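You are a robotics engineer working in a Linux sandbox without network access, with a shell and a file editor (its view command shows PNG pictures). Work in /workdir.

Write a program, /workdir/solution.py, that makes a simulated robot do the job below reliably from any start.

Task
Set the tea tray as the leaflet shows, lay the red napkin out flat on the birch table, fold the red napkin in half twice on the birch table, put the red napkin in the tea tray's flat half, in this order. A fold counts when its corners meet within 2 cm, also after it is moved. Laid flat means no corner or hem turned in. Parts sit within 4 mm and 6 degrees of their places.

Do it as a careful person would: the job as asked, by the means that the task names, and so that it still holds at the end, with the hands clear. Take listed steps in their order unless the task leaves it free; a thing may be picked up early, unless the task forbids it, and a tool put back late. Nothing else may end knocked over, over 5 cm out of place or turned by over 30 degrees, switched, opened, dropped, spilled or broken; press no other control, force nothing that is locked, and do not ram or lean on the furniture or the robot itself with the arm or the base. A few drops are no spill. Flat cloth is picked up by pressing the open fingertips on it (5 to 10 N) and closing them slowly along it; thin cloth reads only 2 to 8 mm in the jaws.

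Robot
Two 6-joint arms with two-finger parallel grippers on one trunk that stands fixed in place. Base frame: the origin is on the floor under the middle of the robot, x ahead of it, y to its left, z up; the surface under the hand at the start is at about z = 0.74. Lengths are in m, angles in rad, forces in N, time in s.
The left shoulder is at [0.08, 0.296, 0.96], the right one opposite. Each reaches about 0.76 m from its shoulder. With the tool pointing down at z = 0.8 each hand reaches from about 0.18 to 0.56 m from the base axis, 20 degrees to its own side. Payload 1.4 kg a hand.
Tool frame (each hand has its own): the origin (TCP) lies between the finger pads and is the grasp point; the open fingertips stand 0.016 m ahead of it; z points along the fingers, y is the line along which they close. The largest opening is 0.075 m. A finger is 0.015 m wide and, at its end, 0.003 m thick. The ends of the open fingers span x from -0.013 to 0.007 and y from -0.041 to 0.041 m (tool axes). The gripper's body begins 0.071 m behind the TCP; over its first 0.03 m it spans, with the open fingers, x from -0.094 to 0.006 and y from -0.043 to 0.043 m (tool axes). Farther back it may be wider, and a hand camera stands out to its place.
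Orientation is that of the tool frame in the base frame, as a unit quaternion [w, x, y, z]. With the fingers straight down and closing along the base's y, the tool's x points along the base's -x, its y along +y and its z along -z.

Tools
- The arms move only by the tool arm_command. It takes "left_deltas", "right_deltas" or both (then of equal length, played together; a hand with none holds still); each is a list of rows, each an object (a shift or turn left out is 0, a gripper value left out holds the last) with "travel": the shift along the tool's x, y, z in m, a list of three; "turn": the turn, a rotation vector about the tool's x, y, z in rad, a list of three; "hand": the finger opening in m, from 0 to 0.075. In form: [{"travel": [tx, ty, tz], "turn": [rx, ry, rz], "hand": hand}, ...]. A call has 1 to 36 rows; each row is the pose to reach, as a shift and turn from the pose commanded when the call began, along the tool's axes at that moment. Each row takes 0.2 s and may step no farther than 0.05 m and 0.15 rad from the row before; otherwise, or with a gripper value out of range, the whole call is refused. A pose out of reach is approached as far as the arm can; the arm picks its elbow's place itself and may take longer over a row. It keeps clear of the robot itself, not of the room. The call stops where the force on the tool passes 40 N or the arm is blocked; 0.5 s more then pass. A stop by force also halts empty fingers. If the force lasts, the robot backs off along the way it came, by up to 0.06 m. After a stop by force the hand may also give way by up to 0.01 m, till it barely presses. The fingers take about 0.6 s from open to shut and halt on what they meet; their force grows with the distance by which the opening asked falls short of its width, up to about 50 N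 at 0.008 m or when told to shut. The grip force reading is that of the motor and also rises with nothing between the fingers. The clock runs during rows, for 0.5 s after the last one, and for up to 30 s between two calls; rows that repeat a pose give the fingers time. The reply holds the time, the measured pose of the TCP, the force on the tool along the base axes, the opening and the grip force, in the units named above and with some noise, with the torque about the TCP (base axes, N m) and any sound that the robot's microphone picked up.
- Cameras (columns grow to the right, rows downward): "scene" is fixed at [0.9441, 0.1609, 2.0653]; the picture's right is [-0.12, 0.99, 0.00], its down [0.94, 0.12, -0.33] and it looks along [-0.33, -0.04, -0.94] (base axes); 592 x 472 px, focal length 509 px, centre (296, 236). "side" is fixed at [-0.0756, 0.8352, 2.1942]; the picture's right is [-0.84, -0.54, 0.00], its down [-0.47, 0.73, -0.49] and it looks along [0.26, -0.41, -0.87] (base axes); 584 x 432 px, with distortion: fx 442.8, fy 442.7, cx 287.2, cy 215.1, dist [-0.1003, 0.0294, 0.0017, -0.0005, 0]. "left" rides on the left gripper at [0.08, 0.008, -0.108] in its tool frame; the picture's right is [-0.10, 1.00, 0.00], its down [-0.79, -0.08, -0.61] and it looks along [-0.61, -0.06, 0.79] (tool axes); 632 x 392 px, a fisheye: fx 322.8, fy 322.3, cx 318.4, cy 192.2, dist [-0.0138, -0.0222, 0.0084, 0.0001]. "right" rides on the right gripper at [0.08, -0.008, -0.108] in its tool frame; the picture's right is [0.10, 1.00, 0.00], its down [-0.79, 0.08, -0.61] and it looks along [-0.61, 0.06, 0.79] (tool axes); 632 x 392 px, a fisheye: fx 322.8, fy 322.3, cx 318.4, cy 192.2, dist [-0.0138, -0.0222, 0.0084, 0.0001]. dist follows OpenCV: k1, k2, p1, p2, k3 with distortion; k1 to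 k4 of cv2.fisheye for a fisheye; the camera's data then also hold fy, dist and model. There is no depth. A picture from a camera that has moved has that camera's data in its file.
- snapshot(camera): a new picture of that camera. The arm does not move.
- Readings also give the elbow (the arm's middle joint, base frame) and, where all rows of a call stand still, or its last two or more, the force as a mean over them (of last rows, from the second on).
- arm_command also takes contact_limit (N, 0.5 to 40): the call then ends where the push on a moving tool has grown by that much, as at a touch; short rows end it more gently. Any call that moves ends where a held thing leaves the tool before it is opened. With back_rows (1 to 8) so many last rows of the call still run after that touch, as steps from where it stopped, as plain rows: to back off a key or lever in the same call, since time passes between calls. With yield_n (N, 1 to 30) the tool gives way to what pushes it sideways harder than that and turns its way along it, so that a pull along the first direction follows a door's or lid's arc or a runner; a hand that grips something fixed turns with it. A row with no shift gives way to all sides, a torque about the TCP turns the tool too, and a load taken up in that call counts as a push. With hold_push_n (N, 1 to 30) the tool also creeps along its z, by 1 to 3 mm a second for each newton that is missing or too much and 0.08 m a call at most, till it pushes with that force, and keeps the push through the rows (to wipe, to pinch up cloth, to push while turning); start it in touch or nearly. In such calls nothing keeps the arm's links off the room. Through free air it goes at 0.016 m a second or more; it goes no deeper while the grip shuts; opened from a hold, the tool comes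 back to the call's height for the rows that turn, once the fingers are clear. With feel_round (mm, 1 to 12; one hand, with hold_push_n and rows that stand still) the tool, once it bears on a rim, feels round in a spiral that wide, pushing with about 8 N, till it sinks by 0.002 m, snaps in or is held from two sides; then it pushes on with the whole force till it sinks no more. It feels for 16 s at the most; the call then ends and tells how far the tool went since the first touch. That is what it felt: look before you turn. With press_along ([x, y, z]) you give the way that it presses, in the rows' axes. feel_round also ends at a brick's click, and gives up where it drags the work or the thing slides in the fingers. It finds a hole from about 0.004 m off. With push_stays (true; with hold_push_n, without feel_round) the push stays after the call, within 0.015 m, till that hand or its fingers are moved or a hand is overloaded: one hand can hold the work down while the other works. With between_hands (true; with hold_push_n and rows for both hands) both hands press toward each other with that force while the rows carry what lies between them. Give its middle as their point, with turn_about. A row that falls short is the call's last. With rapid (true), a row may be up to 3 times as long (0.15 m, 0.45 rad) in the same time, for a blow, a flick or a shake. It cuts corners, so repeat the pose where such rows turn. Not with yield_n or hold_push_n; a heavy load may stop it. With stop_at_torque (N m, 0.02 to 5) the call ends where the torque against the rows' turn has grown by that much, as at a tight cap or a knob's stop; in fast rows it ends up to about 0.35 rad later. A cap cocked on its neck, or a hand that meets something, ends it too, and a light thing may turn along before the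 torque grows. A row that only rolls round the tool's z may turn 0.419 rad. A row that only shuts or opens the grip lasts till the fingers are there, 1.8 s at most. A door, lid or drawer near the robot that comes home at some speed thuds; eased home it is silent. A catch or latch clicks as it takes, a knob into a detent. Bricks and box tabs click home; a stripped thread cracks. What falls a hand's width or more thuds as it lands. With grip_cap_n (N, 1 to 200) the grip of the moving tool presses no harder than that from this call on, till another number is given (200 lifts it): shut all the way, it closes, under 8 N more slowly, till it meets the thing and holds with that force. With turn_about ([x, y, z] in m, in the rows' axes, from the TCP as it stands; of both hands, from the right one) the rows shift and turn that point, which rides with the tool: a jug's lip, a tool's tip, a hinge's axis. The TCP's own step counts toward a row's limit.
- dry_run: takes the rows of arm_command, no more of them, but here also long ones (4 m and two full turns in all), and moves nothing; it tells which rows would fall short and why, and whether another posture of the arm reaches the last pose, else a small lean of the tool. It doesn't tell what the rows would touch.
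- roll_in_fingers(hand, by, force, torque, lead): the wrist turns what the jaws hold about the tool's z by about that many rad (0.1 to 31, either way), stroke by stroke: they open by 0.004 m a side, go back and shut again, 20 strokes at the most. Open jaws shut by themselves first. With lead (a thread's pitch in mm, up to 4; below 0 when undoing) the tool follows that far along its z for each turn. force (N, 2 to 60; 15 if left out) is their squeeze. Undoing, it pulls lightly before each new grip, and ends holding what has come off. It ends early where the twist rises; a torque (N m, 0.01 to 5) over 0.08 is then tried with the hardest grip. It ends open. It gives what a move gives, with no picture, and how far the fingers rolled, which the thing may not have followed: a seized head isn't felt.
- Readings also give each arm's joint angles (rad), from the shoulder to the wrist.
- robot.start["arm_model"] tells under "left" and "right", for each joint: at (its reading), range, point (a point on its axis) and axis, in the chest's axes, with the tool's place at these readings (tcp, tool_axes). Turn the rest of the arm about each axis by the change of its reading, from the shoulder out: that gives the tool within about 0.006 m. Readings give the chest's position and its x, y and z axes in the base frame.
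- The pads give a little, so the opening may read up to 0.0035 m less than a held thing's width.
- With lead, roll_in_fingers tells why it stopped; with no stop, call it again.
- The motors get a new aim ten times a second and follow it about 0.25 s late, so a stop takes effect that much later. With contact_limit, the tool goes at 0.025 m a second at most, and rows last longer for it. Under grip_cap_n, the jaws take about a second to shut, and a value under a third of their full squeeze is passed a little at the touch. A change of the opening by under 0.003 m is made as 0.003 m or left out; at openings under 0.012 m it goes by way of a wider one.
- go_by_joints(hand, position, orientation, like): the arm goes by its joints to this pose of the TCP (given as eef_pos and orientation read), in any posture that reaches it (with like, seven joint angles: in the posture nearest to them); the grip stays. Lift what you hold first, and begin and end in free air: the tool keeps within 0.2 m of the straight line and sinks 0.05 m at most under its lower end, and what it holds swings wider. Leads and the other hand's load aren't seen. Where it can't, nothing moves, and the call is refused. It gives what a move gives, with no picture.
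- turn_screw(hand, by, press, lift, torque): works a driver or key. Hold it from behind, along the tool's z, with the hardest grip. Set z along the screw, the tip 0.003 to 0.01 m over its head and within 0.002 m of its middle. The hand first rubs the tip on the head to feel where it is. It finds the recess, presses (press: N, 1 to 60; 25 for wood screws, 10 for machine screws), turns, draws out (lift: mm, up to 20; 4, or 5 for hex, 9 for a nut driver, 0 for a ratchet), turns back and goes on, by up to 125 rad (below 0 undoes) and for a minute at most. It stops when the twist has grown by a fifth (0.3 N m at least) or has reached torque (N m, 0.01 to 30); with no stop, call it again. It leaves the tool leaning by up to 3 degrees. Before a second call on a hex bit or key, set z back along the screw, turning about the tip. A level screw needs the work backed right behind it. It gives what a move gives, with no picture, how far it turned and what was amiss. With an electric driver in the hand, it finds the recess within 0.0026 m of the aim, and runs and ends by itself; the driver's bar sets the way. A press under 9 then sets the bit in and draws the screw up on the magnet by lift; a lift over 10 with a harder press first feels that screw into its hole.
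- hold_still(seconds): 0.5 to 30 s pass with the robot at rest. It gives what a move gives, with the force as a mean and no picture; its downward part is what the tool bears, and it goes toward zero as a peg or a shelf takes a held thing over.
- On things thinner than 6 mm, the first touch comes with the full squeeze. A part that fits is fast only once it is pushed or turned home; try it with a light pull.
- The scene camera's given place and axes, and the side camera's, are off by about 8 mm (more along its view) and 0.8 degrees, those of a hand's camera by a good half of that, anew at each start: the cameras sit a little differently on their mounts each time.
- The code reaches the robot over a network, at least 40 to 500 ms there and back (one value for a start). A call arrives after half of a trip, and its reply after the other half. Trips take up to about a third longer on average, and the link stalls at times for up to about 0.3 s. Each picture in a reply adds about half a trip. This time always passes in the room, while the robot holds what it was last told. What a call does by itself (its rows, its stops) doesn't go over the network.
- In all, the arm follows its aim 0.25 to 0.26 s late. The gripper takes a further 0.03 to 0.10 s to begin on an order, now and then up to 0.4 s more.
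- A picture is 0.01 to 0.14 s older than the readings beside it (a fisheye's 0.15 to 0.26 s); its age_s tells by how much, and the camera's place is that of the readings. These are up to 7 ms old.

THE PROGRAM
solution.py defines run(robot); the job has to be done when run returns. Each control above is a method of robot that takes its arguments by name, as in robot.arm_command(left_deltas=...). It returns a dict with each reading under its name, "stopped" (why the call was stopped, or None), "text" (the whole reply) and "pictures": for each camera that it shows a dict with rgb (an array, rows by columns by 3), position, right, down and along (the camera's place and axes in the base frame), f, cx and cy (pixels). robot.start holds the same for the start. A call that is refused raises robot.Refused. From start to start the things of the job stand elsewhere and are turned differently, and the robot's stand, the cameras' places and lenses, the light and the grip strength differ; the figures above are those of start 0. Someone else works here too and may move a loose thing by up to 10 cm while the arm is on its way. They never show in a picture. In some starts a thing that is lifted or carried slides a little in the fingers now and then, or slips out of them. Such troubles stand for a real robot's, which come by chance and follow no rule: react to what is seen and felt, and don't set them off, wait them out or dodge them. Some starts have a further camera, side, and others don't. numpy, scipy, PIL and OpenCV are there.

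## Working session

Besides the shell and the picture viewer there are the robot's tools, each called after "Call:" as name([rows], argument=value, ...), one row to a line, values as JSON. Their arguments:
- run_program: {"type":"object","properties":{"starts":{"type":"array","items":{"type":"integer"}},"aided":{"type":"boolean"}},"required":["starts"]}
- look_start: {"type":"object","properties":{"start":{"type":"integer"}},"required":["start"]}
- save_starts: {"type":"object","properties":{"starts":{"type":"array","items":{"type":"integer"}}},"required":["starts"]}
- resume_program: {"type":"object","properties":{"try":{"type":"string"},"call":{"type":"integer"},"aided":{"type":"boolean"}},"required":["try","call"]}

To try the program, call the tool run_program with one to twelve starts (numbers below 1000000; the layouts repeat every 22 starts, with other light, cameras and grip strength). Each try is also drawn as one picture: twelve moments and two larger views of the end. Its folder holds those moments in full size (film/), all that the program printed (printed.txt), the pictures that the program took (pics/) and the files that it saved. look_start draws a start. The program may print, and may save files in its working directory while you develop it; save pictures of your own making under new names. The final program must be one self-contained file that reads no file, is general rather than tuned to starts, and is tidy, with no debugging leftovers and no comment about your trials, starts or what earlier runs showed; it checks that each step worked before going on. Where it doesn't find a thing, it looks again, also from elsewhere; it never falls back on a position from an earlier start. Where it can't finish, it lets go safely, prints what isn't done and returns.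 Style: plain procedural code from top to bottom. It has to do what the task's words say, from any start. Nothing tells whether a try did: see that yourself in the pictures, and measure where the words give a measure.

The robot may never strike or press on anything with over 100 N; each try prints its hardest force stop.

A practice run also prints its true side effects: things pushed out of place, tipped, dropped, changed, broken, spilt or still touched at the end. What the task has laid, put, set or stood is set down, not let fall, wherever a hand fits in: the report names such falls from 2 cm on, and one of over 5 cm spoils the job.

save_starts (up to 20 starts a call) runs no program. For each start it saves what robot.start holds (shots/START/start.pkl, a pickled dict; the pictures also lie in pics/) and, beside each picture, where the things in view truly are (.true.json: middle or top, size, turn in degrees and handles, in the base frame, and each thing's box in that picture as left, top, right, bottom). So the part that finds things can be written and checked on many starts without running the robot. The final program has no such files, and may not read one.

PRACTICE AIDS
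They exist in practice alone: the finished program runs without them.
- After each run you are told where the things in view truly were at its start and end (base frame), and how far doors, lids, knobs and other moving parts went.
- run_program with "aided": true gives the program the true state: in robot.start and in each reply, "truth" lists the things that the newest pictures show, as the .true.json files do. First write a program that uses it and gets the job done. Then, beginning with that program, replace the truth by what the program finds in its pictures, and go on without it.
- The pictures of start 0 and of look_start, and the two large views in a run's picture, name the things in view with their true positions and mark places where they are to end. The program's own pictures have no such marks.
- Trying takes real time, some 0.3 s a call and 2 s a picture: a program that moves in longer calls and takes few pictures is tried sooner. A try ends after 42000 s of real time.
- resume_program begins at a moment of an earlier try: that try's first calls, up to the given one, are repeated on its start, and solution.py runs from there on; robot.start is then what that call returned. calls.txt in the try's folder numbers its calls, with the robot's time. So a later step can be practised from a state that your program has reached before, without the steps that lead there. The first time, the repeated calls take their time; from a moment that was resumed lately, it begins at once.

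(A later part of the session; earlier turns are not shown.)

```bash
cd /workdir && cat src/h_fold.py src/z_run.py
```

```text
# ---------------------------------------------------------------- folding

BITE = 0.018                               # a pleat reaches this far up between the fingers
HANG = SIDE / 2 - BITE                     # how far the hems hang below the fingertips
RIDGE = 0.061                              # for the second fold, the first crease's middle is lifted this high,
RIDGE_INSET = 0.039                        # and the ridge is taken this far from the hems,
RIDGE_SLOPE = 13 * DEG                     # where it falls by this much
RIDGE_BITE = 0.038                         # and reaches this far up between the fingers
TWO_LAYERS = 0.0017                        # a pleat of two layers reads thicker than this


def lifted_to(far):
    """Steps that lift cloth by its crease till it hangs free, and carry it to `far` from where it is to end."""
    high = HANG + 0.035
    return [(0, 0, 0.4 * high), (0, 0, 0.8 * high)] + [(share, share * far, high) for share in (0.25, 0.5, 0.75, 1)]


def first_fold_places(w):
    """Ways to lay the first fold: the crease is drawn toward the robot's left, and some way on so that no hem stays
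    rolled under. Each is (worth, the crease's middle, the direction across it, trailing sign, tip-over, steps)."""
    descent = np.array([(1, 1, 1), (1, 0.76, 0.84), (1, 0.5, 0.58), (1, 0.25, 0.28), (1, 0.09, 0.06), (1, 0, 0)])
    places = []
    for ahead, aside, across in grid((0.08, 0.02), (0.09, 0.03), (15 * DEG, 15 * DEG)) + (0.16, -0.25, -60 * DEG):
        middle = table_spot(w, ahead, aside)
        things, edges = free_room(w, rim_of(middle + 0.04 * toward(across), across, (SIDE / 4 + 0.04, SIDE / 2)))
        if things > 0.005 and edges > -0.07:
            spots = {"left": middle - (SIDE / 4 - 0.011) * toward(across),
                     "right": middle + (SIDE / 4 - RIDGE_INSET) * toward(across)}
            worth = 1.5 * taking_mark(w, spots, across + np.pi / 2)
            worth += 0.5 * aside - 5 * max(0, 0.025 - things) - 3 * max(0, 0.01 - edges)
            places += [(worth + 6 * far, middle - (SIDE / 4 - BITE) * toward(across), across, 1, 35 * DEG,
                        lifted_to(far) + list(descent * (1, far, HANG))) for far in (0.2, 0.24)]
    return places


def second_fold_places(w):
    """Ways to lay the second fold: it is drawn up over the table's near edge, which sweeps all four layers back."""
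    places = []
    for ahead, aside, across, tip_over in grid((0.03, 0.015), (0.06, 0.03), (15 * DEG, 15 * DEG), (20 * DEG, 20 * DEG)):
        ahead, across, tip_over = ahead + 0.15, across + 15 * DEG, tip_over + 10 * DEG
        crease = table_spot(w, ahead, aside - 0.24)
        things, edges = free_room(w, rim_of(crease - (SIDE / 4 - BITE) * toward(across), across, (SIDE / 4, SIDE / 4)))
        behind = min(0.045 + SIDE / 4 * np.sin(across), table_spot(w, 0, aside - 0.24)[0] - PLATE[0] - 0.022)
        far = (ahead + behind) / np.cos(across)
        if things > 0.01 and behind > 0.02 + SIDE / 4 * np.sin(across):
            worth = 0.2 * tip_over - across + 2 * aside - 10 * max(0, 0.005 - edges) - 5 * max(0, 0.04 - things)
            corner = crease + 0.03 * toward(across + np.pi / 2)
            worth += np.clip(taking_mark(w, {"left": corner}, across + 135 * DEG), -1, 0.4)
            steps = lifted_to(far) + [(1, far, HANG - 0.03), (1, 0.02, 0.02), (1, 0, 0)]
            places.append((worth, crease, across, -1, tip_over, steps))
    return places


def middle_line(middles, first, inset):
    """The hands' spots on the line from the middle of a side to the middle of the opposite one."""
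    left, right = middles[first], middles[first - 2]
    along = unit(left - right)
    return {"left": left - inset[0] * along, "right": right + inset[1] * along}


def plan_fold(w, lines, places, stiffness, slope=0):
    """The best way to fold along one of `lines` (the hands' spots on it) onto one of `places`: a mark and the routes."""
    plans = []
    for spots in lines:
        along = spots["left"] - spots["right"]
        closing, reach = bearing(along) - np.pi / 2, np.linalg.norm(along) / 2
        choices = [(worth, crease_spots(middle, across, reach), {hand: across for hand in HANDS},
                    wrapped(across - closing), sign * toward(across), tipped(across, sign * tip_over), steps)
                   for worth, middle, across, sign, tip_over, steps in places]
        plans.append(plan_carry(w, spots, {hand: closing for hand in HANDS}, choices, (30, 30, 3, stiffness),
                                swings=(0, -slope)))
    return max(plans, key=lambda plan: plan[0])


def trail_of(route):
    """The direction in which cloth trails at the end of a route."""
    return unit(tip_of(route[-2])[:2] - tip_of(route[-1])[:2])


def lay_crease(w, routes, lag):
    """Lay a held crease down with both halves trailing, and let go."""
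    carry(w, routes, 0.1, lag)
    w["trail"] = trail_of(routes["left"])
    shot(w, "laid", HANDS)  #DBG
    let_down(w, HANDS, w["trail"])


def plan_first_fold(w, middles):
    return plan_fold(w, [middle_line(middles, first, (0.018, 0.018)) for first in range(4)], first_fold_places(w), 2)


def first_fold(w, red, outline):
    """Fold the flat napkin by the middles of two opposite hems; if they are hard to reach, only move it nearer.

    True if it was lifted.
    """
    mark, routes = plan_first_fold(w, side_middles(outline))
    print("  fold", round(mark, 2), routes and describe(routes))  #DBG
    if not routes:
        askew = wrapped(bearing(sides_of(four_corners(outline))[0]) - w["places"]["table"][2], np.pi / 2)
        shift_napkin(w, red, outline, table_spot(w, SIDE / 2 + 0.02, MIDDLE + 0.03), -askew)
    if not routes or not take_cloth(w, red, routes, 8, smooth=True):
        return False
    lay_crease(w, routes, 0.012)
    return True


def creased_side(w, outline):
    """Which side of the folded napkin is the crease that the hands last held."""
    middles = side_middles(outline)
    return np.argmin(unit(middles - middles.mean(0)) @ w["trail"])


def second_fold(w, red, outline, inset):
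    """Fold the halved napkin across. Fingers pressed on its open side would take up the top layer only, so the left
    hand lifts the middle of the crease, `inset` from it, and the right one takes the ridge that this raises in both layers.

    Returns the thickness of what the left hand took up, or None if it didn't get that far.
    """
    line = middle_line(side_middles(outline), creased_side(w, outline), (inset, RIDGE_INSET))
    mark, routes = plan_fold(w, [line], second_fold_places(w), 12, RIDGE_SLOPE)
    print("  fold", round(mark, 2), routes and describe(routes))  #DBG
    targets = routes and hover(w, {hand: route[0] for hand, route in routes.items()}, red, PINCH, True)
    if not targets:
        return None
    left, right = (targets[hand] for hand in HANDS)
    along = unit(tip_of(right) - tip_of(left))
    move(w, "right", shifted(right, 0.06 * UP + 0.03 * along), speed=0.08, grip=0.045)
    pressed = pinch(w, {"left": left}, 9)
    thickness = opening(w, "left")
    if thickness < TWO_LAYERS:
        unpinch(w, pressed)
        withdraw(w, HANDS)
        return thickness
    move(w, "left", shifted(left, RIDGE * UP + 0.008 * along), speed=0.05, rest=2)
    shot(w, "ridge", ["right"])  #DBG
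    ridge = shifted(right, 0.007 * UP - 0.008 * along)
    move(w, "right", shifted(ridge, 0.03 * UP + 0.01 * along), shifted(ridge, 0.004 * UP), speed=0.05)
    settle(w, ["right"])
    move(w, "right", ridge, speed=0.03, rest=2)
    for width in (0.022, 0.01, 0, 0):
        play(w, {"right": [ridge]}, {"right": width})
    shot(w, "took", ["right"])  #DBG
    hangs = [-UP] * (len(routes["right"]) - 2) + [np.r_[trail_of(routes["left"]), 0]] * 2
    routes["right"] = [shifted(frame, (RIDGE_BITE - BITE) * way) for frame, way in zip(routes["right"], hangs)]
    lay_crease(w, routes, 0)
    return thickness


# ---------------------------------------------------------------- putting the napkin in the tray

def tray_places(w, inward, inset, high):
    """Ways to draw the folded napkin by its closed corner over the tray's near right corner into the flat half."""
    tray = w["places"]["tray"]
    trail = tray[2] - 135 * DEG
    steps = [(0, 0, 0.5 * high), (0.3, 0.08, high), (1, 0.27, high), (1, 0.2, high), (1, 0.1, 0.7 * high), (1, 0.03, 0.02), (1, 0, 0)]
    places = []
    for short in (0, 0.008, 0.016):
        corner = apply(on_table(tray), (TRAY_INSIDE[0] - 0.014 - short, INSERT_EDGE - 0.014 - short, 0))[:2]
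        places += [(-20 * short - 0.3 * np.linalg.norm(tilt), {"left": corner + inset * toward(trail)}, {"left": trail + np.pi / 2},
                    wrapped(trail - inward), toward(trail), tilt, steps)
                   for tilt in (tipped(trail + np.pi / 2, angle * DEG) for angle in (0, 15, 30))]
    return places


def closed_corner(w, corners):
    """Which corner of the twice folded napkin is the middle of the cloth."""
    return np.argmin(unit(corners - corners.mean(0)) @ turned(w["trail"], np.pi / 4))


def put_in_tray(w, red, outline, inset=0.025, high=0.07, force=5):
    corners = four_corners(outline)
    closed = closed_corner(w, corners)
    inward = unit(corners[closed - 2] - corners[closed])
    mark, routes = plan_carry(w, {"left": corners[closed] + inset * inward}, {"left": bearing(inward) + np.pi / 2},
                              tray_places(w, bearing(inward), inset, high), (8, 8, 3, 0.05), TRAY_FLOOR + 0.005)
    print("  to tray", round(mark, 2), routes and describe(routes))  #DBG
    if not routes or not take_cloth(w, red, routes, force, OPEN, True):
        return False
    shot(w, "taken", ["left"])  #DBG
    done = carry(w, routes, 0.08)
    shot(w, "laid", ["left"])  #DBG
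    withdraw(w, ["left"], 0.035)
    return done


# ---------------------------------------------------------------- the job

def is_folded(outline, lengths, leeway):
    """Whether an outline has four straight sides, each at most a little longer than its share of `lengths`."""
    corners = four_corners(outline)
    spare = np.sort(np.linalg.norm(sides_of(corners), axis=1)) - np.array(lengths) * SIDE
    return np.abs(beyond(corners, outline)).max() < leeway and -2.5 * leeway < spare.min() and spare.max() < 0.8 * leeway


def is_half(outline):
    return is_folded(outline, (0.5, 0.5, 1, 1), 0.014)


def is_quarter(outline):
    return is_folded(outline, (0.5, 0.5, 0.5, 0.5), 0.016)


def open_again(w, red, outline):
    """Undo folds that came out badly, by the top layer on the side away from the last crease."""
    area, corners, tips = area_of(outline) / SIDE ** 2, four_corners(outline), tips_of(outline)
    crease = creased_side(w, outline)
    if 0.42 < area < 0.65 and lay_by_best_hem(w, red, outline, [(1, tips[crease - 2], tips[crease - 1])], 0.02):
        return
    if area < 0.65:
        closed = closed_corner(w, corners)
        shake_out(w, red, corners[closed - 2] + 0.05 * unit(corners[closed] - corners[closed - 2]))


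def fold_once(w):
    """Lay the napkin flat and fold it in half. Returns its map and its outline."""
    for _ in range(6):
        if first_fold(w, *lay_flat(w)):
            red, outline = see_napkin(w)
            tell(w, "fold1", outline)  #DBG
            if is_half(outline):
                return red, outline
            open_again(w, red, outline)
    raise RuntimeError("the napkin could not be folded in half")


def fold_twice(w):
    """Lay the napkin flat and fold it in half twice. Returns its map and its outline."""
    for _ in range(4):
        (red, outline), inset = fold_once(w), 0.011
        for _ in range(4):
            thickness = second_fold(w, red, outline, inset)
            red, outline = see_napkin(w)
            tell(w, "fold2", outline)  #DBG
            if not is_half(outline):
                break
            if thickness is not None:
                inset += -0.003 if thickness > 0.0009 else 0.004
        if is_quarter(outline):
            return red, outline
        open_again(w, red, outline)
    raise RuntimeError("the napkin could not be folded a second time")


def run(robot):
    w = make_world(robot)
    set_tray(w, calibrate(w))
    put_in_tray(w, *fold_twice(w))
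    park(w)
```

```bash
cd /workdir && cat src/f_hands.py
```

```text
# ---------------------------------------------------------------- planning moves with cloth

PINCH = 0.055                              # the opening from which a pleat is taken up
STROKE = 0.004                             # the opening with which cloth is stroked
STIFFNESS = np.array([340, 350, 350, 35, 18, 12])       # of the joints, in N m per rad
GIVE = 0.00015                             # of the links, in m per N


def fingertips(spot, azimuth, lean, level=0.0):
    """The tool's pose when its fingertips are `level` over a spot of the table."""
    axes = tool(azimuth, lean)
    return pose((spot[0], spot[1], TABLE_Z + level) - axes @ (np.clip(0.04 * lean, -0.006, 0.007), 0, TIP), axes)


TURNS, LEANS = (values.ravel() * DEG for values in np.meshgrid(np.arange(0, 360, 15), np.r_[-30:41:10, 48]))
SLIDING = 2 * np.maximum(np.abs(LEANS) - 12 * DEG, 0) ** 2       # the fault of fingers that slide as they press
BODY_POINTS = np.vstack([HAND_POINTS[HAND_POINTS[:, 2] < -0.02], box_corners((-0.08, -0.005), (-0.035, 0.035), (-0.2,))])
# Balls (x, y, z, radius) that hold a hand and its camera.
HAND_BALLS = np.vstack([(-0.003, 0, 0.002, 0.016), (-0.012, 0, -0.025, 0.025), (-0.028, 0, -0.052, 0.033),
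                        np.c_[box_corners((-0.022, -0.066), (-0.018, 0.018), (-0.095,)), [0.032] * 4],
                        (-0.044, 0, -0.13, 0.045), (0.025, 0, -0.12, 0.015), (0.05, 0, -0.12, 0.015), (0.088, 0, -0.118, 0.025)])


def arm_balls(w, hand, frames):
    """Balls that hold an arm from its elbow on, for each of many tool poses: their middles and radii."""
    arm = w["arms"][hand]
    swing, lift, elbow, bend = solve_joints(arm, frames).T[:4, :, None]
    out, pitch = np.c_[toward(arm["signs"][0] * swing[:, 0]), 0 * swing], bend + lift + elbow - np.pi / 2
    wrist = at_each(frames, arm["wrist"][None])[:, 0]
    knuckle = wrist - arm["link"] * (np.cos(pitch) * out - np.sin(pitch) * UP)
    elbow = (arm["base"] + arm["shoulder"][0] * out + arm["shoulder"][2] * UP
             + arm["upper"] * (np.sin(lift) * out + np.cos(lift) * UP))
    links = np.concatenate([np.linspace(elbow, knuckle, 6, axis=1), np.linspace(wrist, knuckle, 2, False, axis=1)], 1)
    return np.concatenate([links, at_each(frames, HAND_BALLS[:, :3])], 1), np.r_[[0.048] * 8, HAND_BALLS[:, 3]]


def apart_marks(w, frames):
    """Marks for how far the arms keep apart, with each of the left one's tool poses and each of the right one's."""
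    (left, radii), (right, _) = (arm_balls(w, hand, np.array(frames[hand])) for hand in HANDS)
    gaps = cdist(left.reshape(-1, 3), right.reshape(-1, 3)).reshape(len(left), len(radii), len(right), len(radii))
    return ((gaps - radii).min(3) - radii[:, None]).min(1) / 0.025 - 0.7


def pose_marks(w, hand, frames):
    """Marks for tool poses: 1 where the arm is well within its range and clear of things, below 0 where it isn't."""
    points = at_each(frames, BODY_POINTS)
    x, y, z = np.moveaxis(apply(inverse(on_table(w["places"]["table"])), points), -1, 0)
    leaflet, bench = np.max([-x, -0.18 - y, z - 0.28], 0).min(-1), np.maximum(y + TABLE[1] + 0.08, z - 0.2).min(-1)
    gaps = np.min([clearance(w, points), plate_clearance(points), leaflet, bench], 0)
    return np.minimum(np.minimum(joint_room(w, hand, frames) / 0.12, gaps / 0.012), 1)


TIP_POSES = np.array([fingertips((0, 0), turn + np.pi / 2, lean, -TABLE_Z) for turn, lean in zip(TURNS, LEANS)])


def tool_choices(w, hand, spot, closing=0.0, level=0.0, roll=(0, 0, 0), which=slice(None)):
    """Poses with the fingertips on a spot, for each lean and each turn from a closing direction; and their marks."""
    frames = pose(np.r_[spot, TABLE_Z + level], rot(roll) @ rot(closing * UP)) @ TIP_POSES[which]
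    return frames, pose_marks(w, hand, frames) - 0.3 * LEANS[which] ** 2


def stances(w, spots, closings, faults, level=0.0, roll=(0, 0, 0)):
    """The likeliest of each hand's tool choices, given their faults: indices, poses, and a mark for each pair.

    A hand with no spot stays where it is.
    """
    indices, frames, marks = {}, {}, {}
    for hand in HANDS:
        indices[hand], frames[hand], marks[hand] = np.zeros(1, int), aim(w, hand)[None], np.ones(1)
        if hand in spots:
            which = np.flatnonzero(faults[hand] < 1)
            poses, worth = tool_choices(w, hand, spots[hand], closings[hand], level, roll, which)
            best = np.argsort(faults[hand][which] - worth)[:max(1, min(40, np.sum(worth > 0)))]
            indices[hand], frames[hand], marks[hand] = which[best], poses[best], worth[best]
    return indices, frames, np.minimum(np.minimum.outer(marks["left"], marks["right"]), apart_marks(w, frames))


def reaching(w, hand, target):
    """A pose in the air, with the fingers pointed farther outward if the arm needs that."""
    tip = apply(target, UP * TIP)
    axis = unit(np.cross(tip - w["arms"][hand]["base"], UP))
    pitches = np.arange(0, 80, 5) * DEG
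    poses = np.tile(pose(-tip) @ target, (len(pitches), 1, 1))
    poses[:, :3] = Rotation.from_rotvec(pitches[:, None] * axis).as_matrix() @ poses[:, :3]
    poses[:, :3, 3] += tip
    return poses[(pose_marks(w, hand, poses) - 0.5 * pitches).argmax()]


def routes_of(w, starts, ends, turn, trail, steps):
    """Poses that take the hands from `starts` to `ends`, turning round each other by `turn`.

    A step is the share of the way, a shift along `trail` and a rise.
    """
    first, last = (np.mean([frame[:3, 3] for frame in frames.values()], 0) for frames in (starts, ends))
    return {hand: [starts[hand]] + [reaching(
        w, hand, pose(first + share * (last - first) + np.r_[ahead * trail, up], rot(share * turn * UP))
        @ between(pose(-first) @ starts[hand], inverse(pose(last, rot(turn * UP))) @ ends[hand], share))
        for share, ahead, up in steps] for hand in starts}


def route_mark(w, routes):
    """A mark for moving one or both hands through their lists of poses."""
    count = max(map(len, routes.values()))
    apart_mark = np.diag(apart_marks(w, {hand: routes.get(hand, [aim(w, hand)] * count) for hand in HANDS})).min()
    return min(apart_mark, *(pose_marks(w, hand, np.array(route)).min() for hand, route in routes.items()))


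def plan_carry(w, spots, closings, choices, strictness, level=0.008, swings=(0, 0)):
    """The best way to take cloth at `spots` (one per hand) and bring it to one of `choices`.

    A choice is its worth, the hands' spots and closing directions at the end, the cloth's turn, the direction in
    which it trails, the rotation vector by which the fingers are then tilted, and the steps of the route.
    `strictness` weighs the left and the right hand's keeping to their closing directions, not twisting the cloth,
    and swinging it in its own plane by no other angles than `swings` (to the left). Returns a mark and the routes.
    """
    askew = {hand: weight * wrapped(TURNS, np.pi) ** 2 + SLIDING for hand, weight in zip(HANDS, strictness)}
    twisted = {hand: strictness[2] * wrapped(TURNS - TURNS[:, None]) ** 2
               + strictness[3] * ((LEANS - LEANS[:, None]) * np.cos(TURNS) - swing) ** 2 for hand, swing in zip(HANDS, swings)}
    taken, firsts, taking = stances(w, spots, closings, askew)
    pairs = np.argwhere(taking > 0)
    best = (-np.inf, None)
    for worth, ends, directions, turn, trail, tilt, steps in sorted(choices, key=lambda choice: -choice[0]):
        if not len(pairs) or worth + taking.max() <= best[0]:
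            break
        faults = {hand: (hand in spots) * (askew[hand][:, None] + twisted[hand])[taken[hand]] for hand in HANDS}
        laid, lasts, laying = stances(w, ends, directions, {hand: faults[hand].min(0) for hand in ends}, level, tilt)
        left, right = (faults[hand][:, laid[hand]][pairs[:, side]] for side, hand in enumerate(HANDS))
        worths = worth - (left[:, :, None] + right[:, None]) / 2
        hopes = worths + np.minimum(taking[taking > 0][:, None, None], np.where(laying > 0, laying, -np.inf))
        for _ in range(3):
            pair, *last = where = np.unravel_index(hopes.argmax(), hopes.shape)
            if hopes[where] <= best[0]:
                break
            routes = routes_of(w, *({hand: frames[hand][picks[HANDS.index(hand)]] for hand in spots}
                                    for frames, picks in ((firsts, pairs[pair]), (lasts, last))), turn, trail, steps)
            mark = route_mark(w, routes)
            if mark > 0 and min(hopes[where], worths[where] + mark) > best[0]:
                best = (min(hopes[where], worths[where] + mark), routes)
            alike = [abs(wrapped(TURNS[taken[hand][pairs[:, side]]] - TURNS[taken[hand][pairs[pair, side]]])) < 0.8
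                     for side, hand in enumerate(HANDS)]
            hopes[alike[0] & alike[1]] = -np.inf
    return best


def plan_slide(w, paths, closings=None):
    """The best routes for sliding fingertips through lists of spots on the table, and a mark for them.

    `closings` gives the direction in which the fingers are to close at each spot.
    """
    count, frames, marks = max(map(len, paths.values())), {}, {}
    faults = SLIDING / 2 + 0.1 * LEANS ** 2 + bool(closings) * wrapped(TURNS, np.pi) ** 2
    for hand in HANDS:
        frames[hand], marks[hand] = np.tile(aim(w, hand), (count, 1, 1, 1)), np.ones(1)
        if hand in paths:
            poses, worths = zip(*(tool_choices(w, hand, *stop) for stop in zip(paths[hand], closings or [0] * count)))
            worth = np.min(worths, 0)
            worth = np.where(worth > -0.1, 0.1 * worth + np.minimum(worth, 0.5) - faults, -np.inf)
            best = np.argsort(-worth)[:60]
            frames[hand], marks[hand] = np.array(poses)[:, best], worth[best]
    gaps = np.min([apart_marks(w, {hand: frames[hand][stop] for hand in HANDS}) for stop in range(count)], 0)
    pairs = np.minimum(np.where(gaps > 0, gaps, -np.inf), np.minimum.outer(*marks.values())) + 0.01 * np.add.outer(*marks.values())
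    picks = dict(zip(HANDS, np.unravel_index(pairs.argmax(), pairs.shape)))
    return pairs.max(), {hand: list(frames[hand][:, picks[hand]]) for hand in paths}


def go_high(w, targets, width, level=TRAVEL_Z):
    """Take hands to their poses by the high route: together, or one by one where they might meet. True if they are there."""
    for way in ((1, 0, 0), (0, 1, 0.5), (1, 1, 1), None):
        routes = {hand: high_route(w, hand, target, level) for hand, target in targets.items()}
        turns = [list(routes)]
        if len(routes) > 1:
            marks = np.minimum(apart_marks(w, {hand: [aim(w, hand)] + routes[hand] for hand in HANDS}), 2)
            orders = [np.diag(marks), np.r_[marks[:, 0], marks[-1]], np.r_[marks[0], marks[:, -1]]]
            turns = [turns, [["left"], ["right"]], [["right"], ["left"]]][np.argmax([order.mean() for order in orders])]
        if all([move_hands(w, {hand: routes[hand] for hand in turn}, grips={hand: width for hand in turn}, rest=1)
                for turn in turns]):
            return True
        for hand in targets if way else ():
            outward = np.multiply(way, (1, np.sign(w["arms"][hand]["base"][1]), 1))
            move(w, hand, shifted(aim(w, hand), 0.04 * outward), speed=0.08)
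    return False


# ---------------------------------------------------------------- handling cloth

def settle(w, hands=HANDS):
    come_to_rest(w)
    w["commanded"].update({hand: read_pose(w, hand) for hand in hands})


def tip_of(frame):
    return apply(frame, UP * TIP)


def has_cloth(w, hand):
    return 0.0009 < opening(w, hand) < 0.02


def cloth_shift(w, view, red, spot):
    """How far the cloth round a spot lies from where a map has it, as a picture shows it; also how well that fits."""
    xs, ys = map_axes(w)
    row, column = int((spot[0] - xs[0]) / CELL), int((spot[1] - ys[0]) / CELL)
    seen = np.pad(red_map(w, view), 100)[row + 60:row + 141, column + 60:column + 141]
    known = np.pad(red, 100)[row + 35:row + 166, column + 35:column + 166]
    fits = cv2.matchTemplate(known, seen, cv2.TM_CCORR) / max(1, np.abs(seen).sum())
    shifts = -grid((25 * CELL, CELL), (25 * CELL, CELL))
    best = np.argmax(fits.ravel() - np.linalg.norm(shifts, axis=1))
    return shifts[best], fits.ravel()[best]


def hover(w, targets, red, width, smooth=False):
    """Bring the fingertips over their poses on the cloth. Returns the poses as corrected by a look, or None if the
    cloth isn't as the map has it. A `smooth` napkin's outline tells each hand exactly where it is."""
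    if not go_high(w, {hand: shifted(target, 0.06 * UP) for hand, target in targets.items()}, width):
        return None
    come_to_rest(w)
    targets, hems = dict(targets), hems_of(napkin_outline(w, red))
    for hand, target in targets.items():
        view = look(w, hand, *[hems] * smooth)
        shift, fits = cloth_shift(w, view, red, tip_of(target))
        print("  cloth shift", hand, np.round(shift * 1000), round(float(fits), 2), round(overlap(w, view, red), 2))  #DBG
        if fits < 0.7 or smooth and overlap(w, view, red) < 0.6:
            return None
        targets[hand] = target if smooth else shifted(target, np.r_[shift, 0])
    for level in (0.025, 0.011)[:1 + smooth]:
        if not move_hands(w, {hand: [shifted(target, level * UP)] for hand, target in targets.items()}, 0.04):
            return None
        settle(w, targets)
    return targets


def overlap(w, view, red):
    """The share of the napkin, in a picture or on a map, on which the two agree."""
    seen = red_map(w, view)
    either = (seen * red != 0) & (np.maximum(seen, red) > 0)
    return np.sum(either & (seen == red)) / max(1, either.sum())


def pressing(w, hand, frame, force):
    """The pose to ask for so that fingertips that touch the table in a pose press straight down on it."""
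    arm = w["arms"][hand]
    q = solve_joints(arm, frame)
    heights = np.array([tip_of(forward(arm, q + step)[0])[2] for step in 1e-4 * np.eye(7, 6)])
    bent = forward(arm, q - force * (heights[:6] - heights[6]) / 1e-4 / STIFFNESS)[0]
    return shifted(bent @ inverse(forward(arm, q)[0]) @ frame, -GIVE * force * UP)


def press(w, targets, force):
    """Press fingertips on the cloth, from just over it, both alike. Returns the poses in which they touch it."""
    touching, aims = dict(targets), dict(targets)
    print("  above", {hand[0]: np.round((tip_of(hand_pose(w, hand)) - tip_of(targets[hand])) * 1000, 1) for hand in targets})  #DBG
    for push in (force / 2, force, force):
        move_hands(w, {hand: [pressing(w, hand, frame, push)] for hand, frame in aims.items()}, 0.03, rest=2)
        for hand, frame in touching.items():
            now, tip = hand_pose(w, hand), tip_of(aims[hand])
            off = tip_of(now) - tip_of(frame)
            rise, levelling = (off[2] + GIVE * push) * UP, rot(0.7 * now[2, 1] * np.cross(UP, now[:3, 1]))
            touching[hand] = shifted(frame, rise)
            aims[hand] = pose(tip + rise - off * (0.7, 0.7, 0), levelling) @ shifted(aims[hand], -tip)
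        print("  press", {hand[0]: (np.round((tip_of(hand_pose(w, hand)) - tip_of(targets[hand])) * 1000, 1), w["reading"][hand + "_ft_force"][2], round(float(np.arcsin(hand_pose(w, hand)[2, 1]) / DEG), 1)) for hand in targets})  #DBG
    return touching


def pinch(w, targets, force):
    """Press open fingertips on the cloth and close them slowly along it. Returns each hand's pressing pose and its
    opening before."""
    touching = press(w, targets, force)
    pressed = {hand: (aim(w, hand), opening(w, hand)) for hand in targets}
    for share in np.r_[np.linspace(0, 1, 8)[1:], 1]:
        play(w, {hand: [frame] for hand, (frame, _) in pressed.items()},
             {hand: (1 - share) * width for hand, (_, width) in pressed.items()}, grip_cap_n=200)
    print("  pinch", {hand[0]: (opening(w, hand), np.round((tip_of(hand_pose(w, hand)) - tip_of(touching[hand])) * 1000, 1)) for hand in touching})  #DBG
    move_hands(w, {hand: [shifted(frame, 0.003 * UP)] for hand, frame in touching.items()}, 0.05)
    return pressed


def unpinch(w, pressed):
    """Let pleats go by opening the fingers while they press on them, which spreads them out again."""
    pressed = {hand: pressed[hand] for hand in pressed if has_cloth(w, hand)}
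    if pressed:
        shares = np.r_[0, np.linspace(0, 1, 8)]
        move_hands(w, {hand: [frame] for hand, (frame, _) in pressed.items()}, 0.03)
        play(w, {hand: [frame] * len(shares) for hand, (frame, _) in pressed.items()},
             {hand: shares * width for hand, (_, width) in pressed.items()})
        move_hands(w, {hand: [shifted(hand_pose(w, hand), 0.008 * UP)] for hand in pressed}, 0.05)


def withdraw(w, hands, width=0.02):
    """Open the fingers a little and draw them back from the cloth."""
    play(w, {hand: [aim(w, hand)] * 2 for hand in hands}, {hand: max(width, opening(w, hand)) for hand in hands})
    routes = {}
    for hand in hands:
        ways = unit(np.linspace(-aim(w, hand)[:3, 2], UP + (0.4, 0, 0), 6))
        frames = near_poses(aim(w, hand), 0.05 * ways)
        routes[hand] = [frames[np.argmax(np.minimum(pose_marks(w, hand, frames), 0.5) - 0.02 * np.arange(6))]]
    move_hands(w, routes, speed=0.06)
    settle(w, hands)


def let_down(w, hands, trail, width=0.04):
    """Let go of a crease: the finger on the side where the cloth trails stays, the other one moves away over the table."""
    shares, paths = np.linspace(0, 1, 6)[1:], {}
    for hand in hands:
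        closing = aim(w, hand)[:3, 1]
        away = np.r_[-np.sign(closing[:2] @ trail) * closing[:2], abs(closing[2])]
        paths[hand] = [shifted(aim(w, hand), share * width / 2 * away) for share in shares]
    play(w, paths, {hand: shares * width for hand in hands})
    withdraw(w, hands)


def take_cloth(w, red, routes, force, width=PINCH, smooth=False):
    """Pinch the cloth where the routes begin. True if each hand holds it; else it is left lying."""
    targets = hover(w, {hand: route[0] for hand, route in routes.items()}, red, width, smooth)
    if targets is None:
        return False
    pressed = pinch(w, targets, force)
    if holding(w, routes):
        return True
    unpinch(w, pressed)
    withdraw(w, list(routes))
    return False


def slide(w, red, options, closings=None):
    """Press fingertips on the cloth and slide it along the table. Of the `options`, each a list of spots per hand,
    an early one that is well within reach is taken. With `closings` the fingers are open. True if it was done."""
    plans = [plan_slide(w, paths, closings) for paths in options]
    mark, routes = plans[np.argmax([plan[0] - 0.03 * rank for rank, plan in enumerate(plans)])]
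    print("  slide", round(mark, 2), describe(routes), {h[0]: np.round(table_coords(w, [apply(p, UP * TIP)[:2] for p in r]), 2).tolist() for h, r in routes.items()})  #DBG
    width = OPEN if closings else STROKE
    targets = mark > -np.inf and hover(w, {hand: route[0] for hand, route in routes.items()}, red, width)
    if not targets or not move_hands(w, {hand: [shifted(targets[hand], 0.006 * UP)] for hand in routes}, 0.04):
        return False
    for hand, route in routes.items():
        lagging = route[:-1] + [shifted(route[-1], 0.01 * unit(route[-1][:3, 3] - route[-2][:3, 3]))]
        routes[hand] = [shifted(step, (aim(w, hand) - route[0])[:3, 3]) for step in lagging]
    length = sum(max(apart(*route[leg:leg + 2])[0] for route in routes.values()) for leg in range(len(lagging) - 1))
    paths = rows_along(routes, max(0.04, length / 5))
    done = play(w, {hand: routes[hand][:1] * 7 + path[:29] for hand, path in paths.items()}, hold_push_n=3)
    withdraw(w, list(routes), width)
    return done


def span(w, where):
    return np.subtract(*(apply(where(w, hand), UP * TIP) for hand in HANDS))


def pull_taut(w, routes, lag):
    """Part the hands till the cloth holds them back by `lag`; returns the routes, kept that far apart."""
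    settle(w)
    for _ in range(7):
        step = 0.007 * unit(span(w, aim))
        move_hands(w, {hand: [shifted(aim(w, hand), side * step)] for hand, side in zip(HANDS, (1, -1))}, 0.05, rest=3)
        if np.linalg.norm(span(w, aim)) - np.linalg.norm(span(w, hand_pose)) > lag or not holding(w, HANDS):
            break
    planned = np.subtract(*(apply(routes[hand][-1], UP * TIP) for hand in HANDS))
    step = (unit(planned) * np.linalg.norm(span(w, aim)) - planned) / 2
    print("  taut", _, np.round(np.linalg.norm([span(w, aim), span(w, hand_pose), planned], axis=1) * 1000))  #DBG
    return {hand: [shifted(frame, side * step) for frame in routes[hand]] for hand, side in zip(HANDS, (1, -1))}


def holding(w, hands):
    return all(has_cloth(w, hand) for hand in hands)


def carry(w, routes, speed, lag=0):
    """Follow routes with the cloth, pulling it taut at their highest step. True if it was held all the way.

    If it slips from one hand, the other still lays it down.
    """
    top = 1 + max(range(len(routes["left" if "left" in routes else "right"])),
                  key=lambda index: round(min(apply(route[index], UP * TIP)[2] for route in routes.values()), 2) + index * 1e-4)
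    done = move_hands(w, {hand: route[1:top] for hand, route in routes.items()}, speed, rest=2)
    routes = {hand: route[top:] for hand, route in routes.items()}
    if lag and holding(w, routes):
        routes = pull_taut(w, routes, lag)
    shot(w, "hang", list(routes))  #DBG
    for _ in range(3):
        if move_hands(w, routes, 0.8 * speed, rest=2):
            return done and holding(w, routes)
        done, routes = False, {hand: route[-1:] for hand, route in routes.items()}
    return False
```

```bash
cd /workdir && cat src/g_lay.py src/e_cloth.py
```

```text
# ---------------------------------------------------------------- laying the napkin flat

MIDDLE = -0.295                            # the napkin is worked on this far from the table's middle line
LAYING = [(0.1, 0, 0.05), (0.4, 0.1, 0.16), (0.7, 0.2, 0.23), (1, 0.31, 0.255), (1, 0.23, 0.18), (1, 0.15, 0.1),
          (1, 0.075, 0.035), (1, 0, 0)]


def table_spot(w, ahead, aside):
    """A spot given by its distance from the table's near edge and from its middle line."""
    return apply(on_table(w["places"]["table"]), (ahead - TABLE[0], aside, 0))[:2]


def table_coords(w, spots):
    """The distances of spots from the table's near edge and from its middle line."""
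    return turned(np.asarray(spots) - w["places"]["table"][:2], -w["places"]["table"][2]) + (TABLE[0], 0)


def rim_of(middle, angle, halves):
    """Points round a rectangle."""
    points = grid((1, 0.25), (1, 0.25))
    return middle + turned(points[np.abs(points).max(1) == 1] * halves, angle)


def free_room(w, spots):
    """How far some spots keep from the tray, the drying board and the leaflet; and from the table's edges."""
    tray, board, table = (turned(spots - w["places"][name][:2], -w["places"][name][2]) for name in ("tray", "board", "table"))
    things = [np.max(np.abs(tray) - TRAY, -1), np.max(np.abs(board) - BOARD, -1), np.max((0, -0.18) - table, -1)]
    return np.min(things), np.min(np.array(TABLE) - np.abs(table))


def crease_spots(middle, across, reach):
    """The hands' spots on a line: the left hand's to the left, as seen along the direction `across`."""
    return {hand: middle + side * reach * toward(across + np.pi / 2) for hand, side in zip(HANDS, (1, -1))}


def taking_mark(w, spots, closing):
    """How well the hands can pinch the cloth at their spots, closing in a direction."""
    askew = {hand: (hand in spots) * (30 * wrapped(TURNS, np.pi) ** 2 + SLIDING) for hand in HANDS}
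    which, _, marks = stances(w, spots, {hand: closing for hand in spots}, askew)
    return np.max(marks - np.add.outer(*(askew[hand][which[hand]] for hand in HANDS)) / 2)


def tipped(trail, angle):
    """The rotation vector that tilts fingers which point down toward a direction."""
    return angle * np.cross(np.r_[toward(trail), 0], UP)


def plan_lay(w, spots, closings):
    """The best way to hang the napkin up by spots on two opposite hems, whichever hand takes which, and to draw it over
    the table toward the near edge: a mark and the routes."""
    plans, ahead = [], w["places"]["table"][2]
    for hands in (HANDS, HANDS[::-1]):
        taken = dict(zip(hands, spots))
        turn = wrapped(ahead - bearing(taken["left"] - taken["right"]) + np.pi / 2)
        choices = [(-0.3 * (hands != HANDS) - 3 * abs(aside) - 0.3 * abs(tip_over),
                    crease_spots(table_spot(w, 0.035, MIDDLE + aside), ahead, SIDE / 2 - 0.015),
                    {hand: ahead for hand in HANDS}, turn, toward(ahead), tipped(ahead, tip_over), LAYING)
                   for aside, tip_over in grid((0.02, 0.02), (30 * DEG, 15 * DEG))]
        plans.append(plan_carry(w, taken, dict(zip(hands, closings)), choices, (4, 4, 1, 0.5), 0.032))
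    return max(plans, key=lambda plan: plan[0])


def lay_by_hem(w, red, routes):
    """Hang the napkin up and draw it down onto the table. False if it couldn't be taken."""
    if not take_cloth(w, red, routes, 7):
        return False
    along = unit(routes["left"][-1][:3, 3] - routes["right"][-1][:3, 3])
    slack = {hand: route[:1] + [shifted(step, -0.02 * side * along) for step in route[1:]]
             for (hand, route), side in zip(sorted(routes.items()), (1, -1))}
    carry(w, slack, 0.15, 0.014)
    shot(w, "laid", HANDS)  #DBG
    withdraw(w, HANDS, 0.03)
    return True


def full_square(outline):
    """The corners that the napkin would have if all of its outline that isn't turned in stayed where it is."""
    def corners_of(x):
        return x[:2] + np.array([(0, 0), (1, 0), (1, 1), (0, 1)]) @ toward(x[2:]) * SIDE

    def misfit(x):
        gaps = beyond(corners_of(x), outline) / 0.003
        return np.r_[np.where(gaps > 0, gaps / 2, np.tanh(gaps / 2)), (x[3] - x[2] - np.pi / 2) / DEG / 2]

    corners = four_corners(outline)
    starts = [np.r_[corner, angle, angle + np.pi / 2] for corner, side in zip(corners, bearing(sides_of(corners)))
              for angle in (side, side - 8 * DEG)]
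    return corners_of(min((least_squares(misfit, start, max_nfev=30) for start in starts), key=lambda found: found.cost).x)


def is_flat(outline):
    """Whether an outline is that of the whole napkin: four full, straight hems that end in sharp corners."""
    corners = four_corners(outline)
    sharp = corner_marks(outline)[0][(tips_of(outline)[:, None] + np.arange(-4, 5)) % len(outline)].max(1)
    return (max(cdist(corners, outline).min(1).max(), np.abs(beyond(corners, outline)).max()) < 0.0135
            and sharp.min() > 0.16 and np.linalg.norm(sides_of(corners), axis=1).min() > SIDE - 0.011)


def far_side_is_flat(outline):
    """Whether the side of an outline that is farthest from the robot is a full, straight hem with square corners."""
    corners = four_corners(outline)
    corners = np.roll(corners, -np.argmax((corners + sides_of(corners) / 2)[:, 0]), 0)
    sides, points = sides_of(corners), outline[beyond(corners[:2], outline) < 0.08]
    return (np.linalg.norm(sides[0]) > SIDE - 0.016 and cdist(corners[:2], outline).min(1).max() < 0.018
            and np.abs(beyond(corners, points)).max() < 0.016 and np.abs(unit(sides[[1, 3]]) @ unit(sides[0])).max() < 0.2)


def near_side(w, outline):
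    """The left and the right end of the side that is nearest to the robot."""
    points = full_square(outline) if area_of(outline) > 0.75 * SIDE ** 2 else outline
    ahead, aside = table_coords(w, points).T
    return np.array([points[np.argmax(side * aside - 1.2 * ahead)] for side in (1, -1)])


def spread(w, red, outline):
    """Draw a heap out by the near corner on its roomier side."""
    marks, inward = corner_marks(outline)
    ahead, aside = table_coords(w, outline).T
    side = np.sign(MIDDLE - aside.mean())
    corner = max(likely_corners(outline), key=lambda index: marks[index] + 8 * (side * aside[index] - ahead[index]))
    path = [outline[corner] + 0.028 * toward(inward[corner]), table_spot(w, 0.075, MIDDLE - 0.025 + 0.17 * side)]
    slide(w, red, [{hand: path} for hand in HANDS])


def push_over_edge(w, red, outline, depth, back):
    """With a hand near each side, `depth` behind the near hem, stretch the napkin and slide that hem over the table's
    edge, where what is turned under falls open. With `back`, draw it up again."""
    ends, options = near_side(w, outline), []
    along = unit(ends[0] - ends[1])
    behind, aside = cross(outline - ends.mean(0), along), (outline - ends.mean(0)) @ along
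    for depth in depth - np.array([0, 0.02, 0.04]):
        sides = aside[np.abs(behind - min(depth, 0.7 * behind.max())) < 0.004]
        sides = np.array([sides.max() - 0.04, sides.min() + 0.04])
        stretch = np.clip(0.12 - (sides[0] - sides[1]) / 2, 0.005, 0.03)
        options.append({hand: [ends.mean(0) + side * along + depth * turned(along, -np.pi / 2)]
                        + [table_spot(w, ahead, MIDDLE + side + sign * stretch) for ahead in [0.03] + back * [depth + 0.04]]
                        for hand, side, sign in zip(HANDS, sides, (1, -1))})
    return slide(w, red, options)


def draw_up(w, red, outline, dip):
    """Take the napkin near its far side, let `dip` of its length down over the table's edge, and draw it up again."""
    ahead, aside = table_coords(w, outline).T
    far = ahead[np.abs(aside - aside.mean()) < 0.045]
    far, corners = far[far > ahead.mean()].min(), four_corners(outline)
    askew = wrapped(bearing(sides_of(corners)[np.argmax((corners + sides_of(corners) / 2)[:, 0])]), np.pi / 2)
    askew *= area_of(outline) > 0.7 * SIDE ** 2
    paths = [[table_spot(w, far - inset, aside.mean()), table_spot(w, max(0.04, min(far, SIDE - dip if dip else far) - inset), aside.mean()),
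              table_spot(w, min(SIDE + 0.03, far + 0.115) - inset, MIDDLE + 0.02)] for inset in (0.055, 0.08, 0.105)]
    slide(w, red, [{"right": path} for path in paths], [np.pi / 2 + askew, np.pi / 2, np.pi / 2])


def lay_by_best_hem(w, red, outline, hems, inset):
    """Lay the napkin by one of `hems`, each a mark and two indices of its outline. False if none could be taken.

    The fingers take the hems on either side of it, clear of the corners, whose tips would stay bent.
    """
    best = (-np.inf, None)
    for mark, first, second in hems[:4]:
        stretches = outline[(np.array([[first], [second]]) + np.outer((-1, 1), np.arange(12, 39))) % len(outline)]
        closings = bearing(stretches[:, -1] - stretches[:, 0])
        worth, routes = plan_lay(w, stretches.mean(1) + inset * toward(closings + (-np.pi / 2, np.pi / 2)), closings)
        print("  hem", round(mark, 2), np.round(table_coords(w, outline[[first, second]]), 2).tolist(), round(worth, 2), routes and describe(routes))  #DBG
        if routes:
            best = max(best, (max(worth, -1) + 4 * mark, routes), key=lambda plan: plan[0])
    return bool(best[1]) and lay_by_hem(w, red, best[1])


def shift_napkin(w, red, outline, middle, turn):
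    """Slide the napkin till its middle is at a spot, and turn it, with a hand on each side."""
    corners = four_corners(outline)
    centre, way = corners.mean(0), middle - corners.mean(0)
    side = np.argmax(sides_of(corners)[:, 1])
    along = sides_of(corners)[side] / 2 - 0.04 * unit(sides_of(corners)[side])
    lead = np.clip(cross(unit(along), way) / 0.15, -0.3, 0.3) * sides_of(corners)[(side + 1) % 4]
    slide(w, red, [{hand: [centre + spot, middle + turned(spot, turn)]
                    for hand, spot in zip(HANDS, (lead + share * along, lead - share * along))} for share in (1, 0.7)])


def shake_out(w, red, spot):
    """Lift the napkin by its top layer at a spot, so that its folds fall open, and draw it down again."""
    trails = w["places"]["table"][2] + np.array([-45, 45]) * DEG
    choices = [(0, table_spot(w, 0.09, MIDDLE - 0.15 * np.sin(trail)), trail) for trail in trails]
    steps = [(0.1, 0, 0.05), (0.5, 0.12, 0.2), (1, 0.24, 0.3), (1, 0.12, 0.15), (1, 0, 0)]
    _, routes = max((plan_carry(w, {hand: spot}, {hand: 0}, [(worth, {hand: end}, {hand: 0}, 0, toward(trail), 0 * UP, steps)
                                                             for worth, end, trail in choices], (0, 0, 0.3, 0.05), 0.015)
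                     for hand in HANDS), key=lambda plan: plan[0])
    print("  shake", round(_, 2), routes and describe(routes))  #DBG
    if routes and take_cloth(w, red, routes, 6):
        carry(w, routes, 0.15)
        withdraw(w, list(routes), 0.03)


def lay_flat(w):
    """Lay the napkin out till it is flat. Returns its map and its outline."""
    done = []
    for _ in range(24):
        red, outline = see_napkin(w)
        area = area_of(outline) / SIDE ** 2
        since = done[len(done) - done[::-1].index("lay"):] if "lay" in done else done
        overhangs, far_side_flat = table_coords(w, outline)[:, 0].min() < 0.004, area > 0.6 and far_side_is_flat(outline)
        shot(w, "flat", w["fixed"][:1]); checkpoint(w, "flat%d" % _); corners = four_corners(outline)  #DBG
        print("FLAT", done[-1:], round(area, 3), np.round(np.linalg.norm(sides_of(corners), axis=1) * 1000), np.round(cdist(corners, outline).min(1) * 1000), round(np.abs(beyond(corners, outline)).max() * 1000), "far flat", far_side_flat)  #DBG
        if not overhangs and is_flat(outline):
            return red, outline
        if done[-1:] == ["push"] or done[-1:] == ["lay"] and far_side_flat:
            draw_up(w, red, outline, 0.12 + 0.035 * since.count("dip"))
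            done.append("dip")
        elif overhangs and done[-1:] != ["spread"] and done[-3:] != ["draw"] * 3:
            draw_up(w, red, outline, 0)
            done.append("draw")
        elif area < 0.42 and "spread" not in since[-2:]:
            spread(w, red, outline)
            done.append("spread")
        elif far_side_flat and since.count("push") < 2:
            push_over_edge(w, red, outline, 0.085, False)
            done.append("push")
        elif done[-1:] in (["comb"], ["draw"], ["dip"]):
            laid = lay_by_best_hem(w, red, outline, likely_hems(outline), 0.015 + 0.006 * ("miss" in since))
            done.append("lay" if laid else "miss")
        else:
            push_over_edge(w, red, outline, 0.12, True)
            done.append("comb")
    raise RuntimeError("the napkin could not be laid flat")


# ---------------------------------------------------------------- seeing the napkin

CELL = 0.002                               # of the map on which the napkin is drawn, and between points of its outline
SIDE = 0.31                                # of the napkin


def map_axes(w):
    table = w["places"]["table"]
    return table[0] + np.arange(-0.48, 0.3, CELL), table[1] + np.arange(-0.68, 0.4, CELL)


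def red_map(w, view, level=0.002):
    """A map of the table from a picture: 1 where it shows the napkin, -1 where something else, 0 where nothing."""
    tint = top_view(view, tints(w, view), *map_axes(w), level)
    shows = top_view(view, view["free"], *map_axes(w), level) > 0.99
    (xs, ys), (x, y, z) = map_axes(w), view["pose"][:3, 3]
    shows &= np.hypot(xs[:, None] - x, ys - y) < 2.5 * (z - TABLE_Z)
    shows &= (np.abs(xs - w["places"]["table"][0]) < TABLE[0] + 0.02)[:, None] & (ys > w["places"]["table"][1] - TABLE[1] - 0.02)
    return shows * np.where((tint[..., 0] > 0.27) & (tint[..., 1] > -0.08), 1, -1).astype(np.float32)


def smoothed(ring_of_points, reach):
    weights = np.hanning(2 * reach + 3)[1:-1]
    return sum(np.roll(ring_of_points, by - reach, 0) * weight for by, weight in enumerate(weights / weights.sum()))


def napkin_outline(w, red):
    """Evenly spaced points round the largest red patch of a map, anticlockwise."""
    patches = cv2.morphologyEx(np.uint8(red > 0), cv2.MORPH_OPEN, np.ones((2, 2), np.uint8), anchor=(0, 0))
    patches = np.roll(patches, (1, 1), (0, 1))
    cells = max(cv2.findContours(patches, cv2.RETR_EXTERNAL, cv2.CHAIN_APPROX_NONE)[0], key=cv2.contourArea)[:, 0]
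    xs, ys = map_axes(w)
    points = smoothed(np.c_[xs[cells[:, 1]], ys[cells[:, 0]]], 2)
    along = np.r_[0, np.cumsum(np.linalg.norm(np.diff(points, axis=0), axis=1))]
    return np.transpose([np.interp(np.arange(0, along[-1], CELL), along, values) for values in points.T])


def cross(a, b):
    return a[..., 0] * b[..., 1] - a[..., 1] * b[..., 0]


def bearing(v):
    return np.arctan2(v[..., 1], v[..., 0])


def toward(angle):
    return np.stack([np.cos(angle), np.sin(angle)], -1)


def wrapped(angle, period=2 * np.pi):
    return (angle + period / 2) % period - period / 2


def area_of(outline):
    return cross(outline, np.roll(outline, -1, 0)).sum() / 2


def corner_marks(outline):
    """How much each point of an outline looks like a corner of the napkin (0 to 1), and the way inward from it."""
    marks = 1
    for reach, angle, leeway in ((7, 100, 30), (14, 95, 28), (24, 92, 30)):
        ahead, behind = (unit(np.roll(outline, by, 0) - outline) for by in (-reach, reach))
        inside = (bearing(behind) - bearing(ahead)) % (2 * np.pi)
        marks = marks / (1 + ((inside / DEG - angle) / leeway) ** 2)
    return marks, bearing(ahead) + inside / 2


def likely_corners(outline):
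    """The indices of an outline's most corner-like points."""
    marks = corner_marks(outline)[0]
    return np.flatnonzero((marks >= np.max([np.roll(marks, by) for by in range(-12, 13)], 0)) & (marks > 0.02))


def likely_hems(outline):
    """Pairs of likely corners with a whole hem between them, anticlockwise, as (mark, first, second); the best first."""
    marks, hems = corner_marks(outline)[0], []
    for first in likely_corners(outline):
        for second in likely_corners(outline):
            hem = np.roll(outline, -first, 0)[:(second - first) % len(outline) + 1]
            length, span = len(hem) * CELL, np.linalg.norm(hem[-1] - hem[0])
            if 0.55 * SIDE < length < 1.15 * SIDE:
                notches = np.maximum(-wrapped(np.diff(bearing(np.diff(hem[::8], axis=0)))), 0).sum()
                doubt = ((length - 0.97 * SIDE) / 0.08) ** 2 + ((length - span) / 0.1) ** 2 + (notches / 0.7) ** 2
                doubt += 4 * (length < SIDE - 0.025 and area_of(outline) > 0.8 * SIDE ** 2)
                hems.append((np.sqrt(marks[first] * marks[second]) / (1 + doubt), first, second))
    return sorted(hems, reverse=True)


def turned(points, angle):
    return np.asarray(points) @ rot(angle * UP)[:2, :2].T


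def sides_of(corners):
    return np.roll(corners, -1, 0) - corners


def beyond(corners, points):
    """How far points lie outside a polygon whose corners run anticlockwise (below 0: inside)."""
    return cross(points[:, None] - corners, unit(sides_of(corners))).max(1)


def four_corners(outline):
    """The corners of the four straight sides that fit an outline best, anticlockwise."""
    corners = cv2.boxPoints(cv2.minAreaRect(np.float32(outline))).astype(float)
    corners = corners[::int(np.sign(area_of(corners)))]

    def misfit(x):
        return np.r_[beyond(x.reshape(4, 2), outline), 0.1 * (x - corners.ravel())]

    return least_squares(misfit, corners.ravel(), loss="cauchy", f_scale=0.002).x.reshape(4, 2)


def tips_of(outline):
    """The indices of a four-cornered outline's corners, anticlockwise."""
    corners = four_corners(outline)
    ways = unit(sides_of(corners))
    return (outline @ (np.roll(ways, 1, 0) - ways).T).argmax(0)


def side_middles(outline):
    """The middles of a four-cornered outline's sides, anticlockwise."""
    tips = tips_of(outline)
    return outline[(tips + (np.roll(tips, -1) - tips) % len(outline) // 2) % len(outline)]


def hems_of(outline):
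    """A napkin's outline as edges to look for in pictures."""
    along = np.c_[unit(np.roll(outline, -2, 0) - np.roll(outline, 2, 0)), 0 * outline[:, 0]]
    return outline_of(np.c_[outline, 0 * outline[:, 0] + TABLE_Z + 0.002], along, np.cross(along, UP), (0, 0.7, 0.3))[::3]


def shows_napkin(red):
    """Whether a map holds a red patch that is large enough to be the napkin."""
    areas = cv2.connectedComponentsWithStats(np.uint8(red > 0))[2][1:, cv2.CC_STAT_AREA]
    return areas.max(initial=0) * CELL ** 2 > 0.08 * SIDE ** 2


def see_napkin(w):
    """The map of the napkin and its outline, seen with the hands out of the way, or else by their cameras."""
    park(w)
    red = red_map(w, take(w, w["fixed"][0]))
    if not shows_napkin(red):
        for hand, targets in calibration_poses(w).items():
            for target in targets:
                travel(w, hand, target)
                red = np.sign(2 * red_map(w, look(w, hand)) + red)
            park(w, [hand])
    if not shows_napkin(red):
        raise RuntimeError("the napkin is nowhere to be seen on the table")
    return red, napkin_outline(w, red)
```

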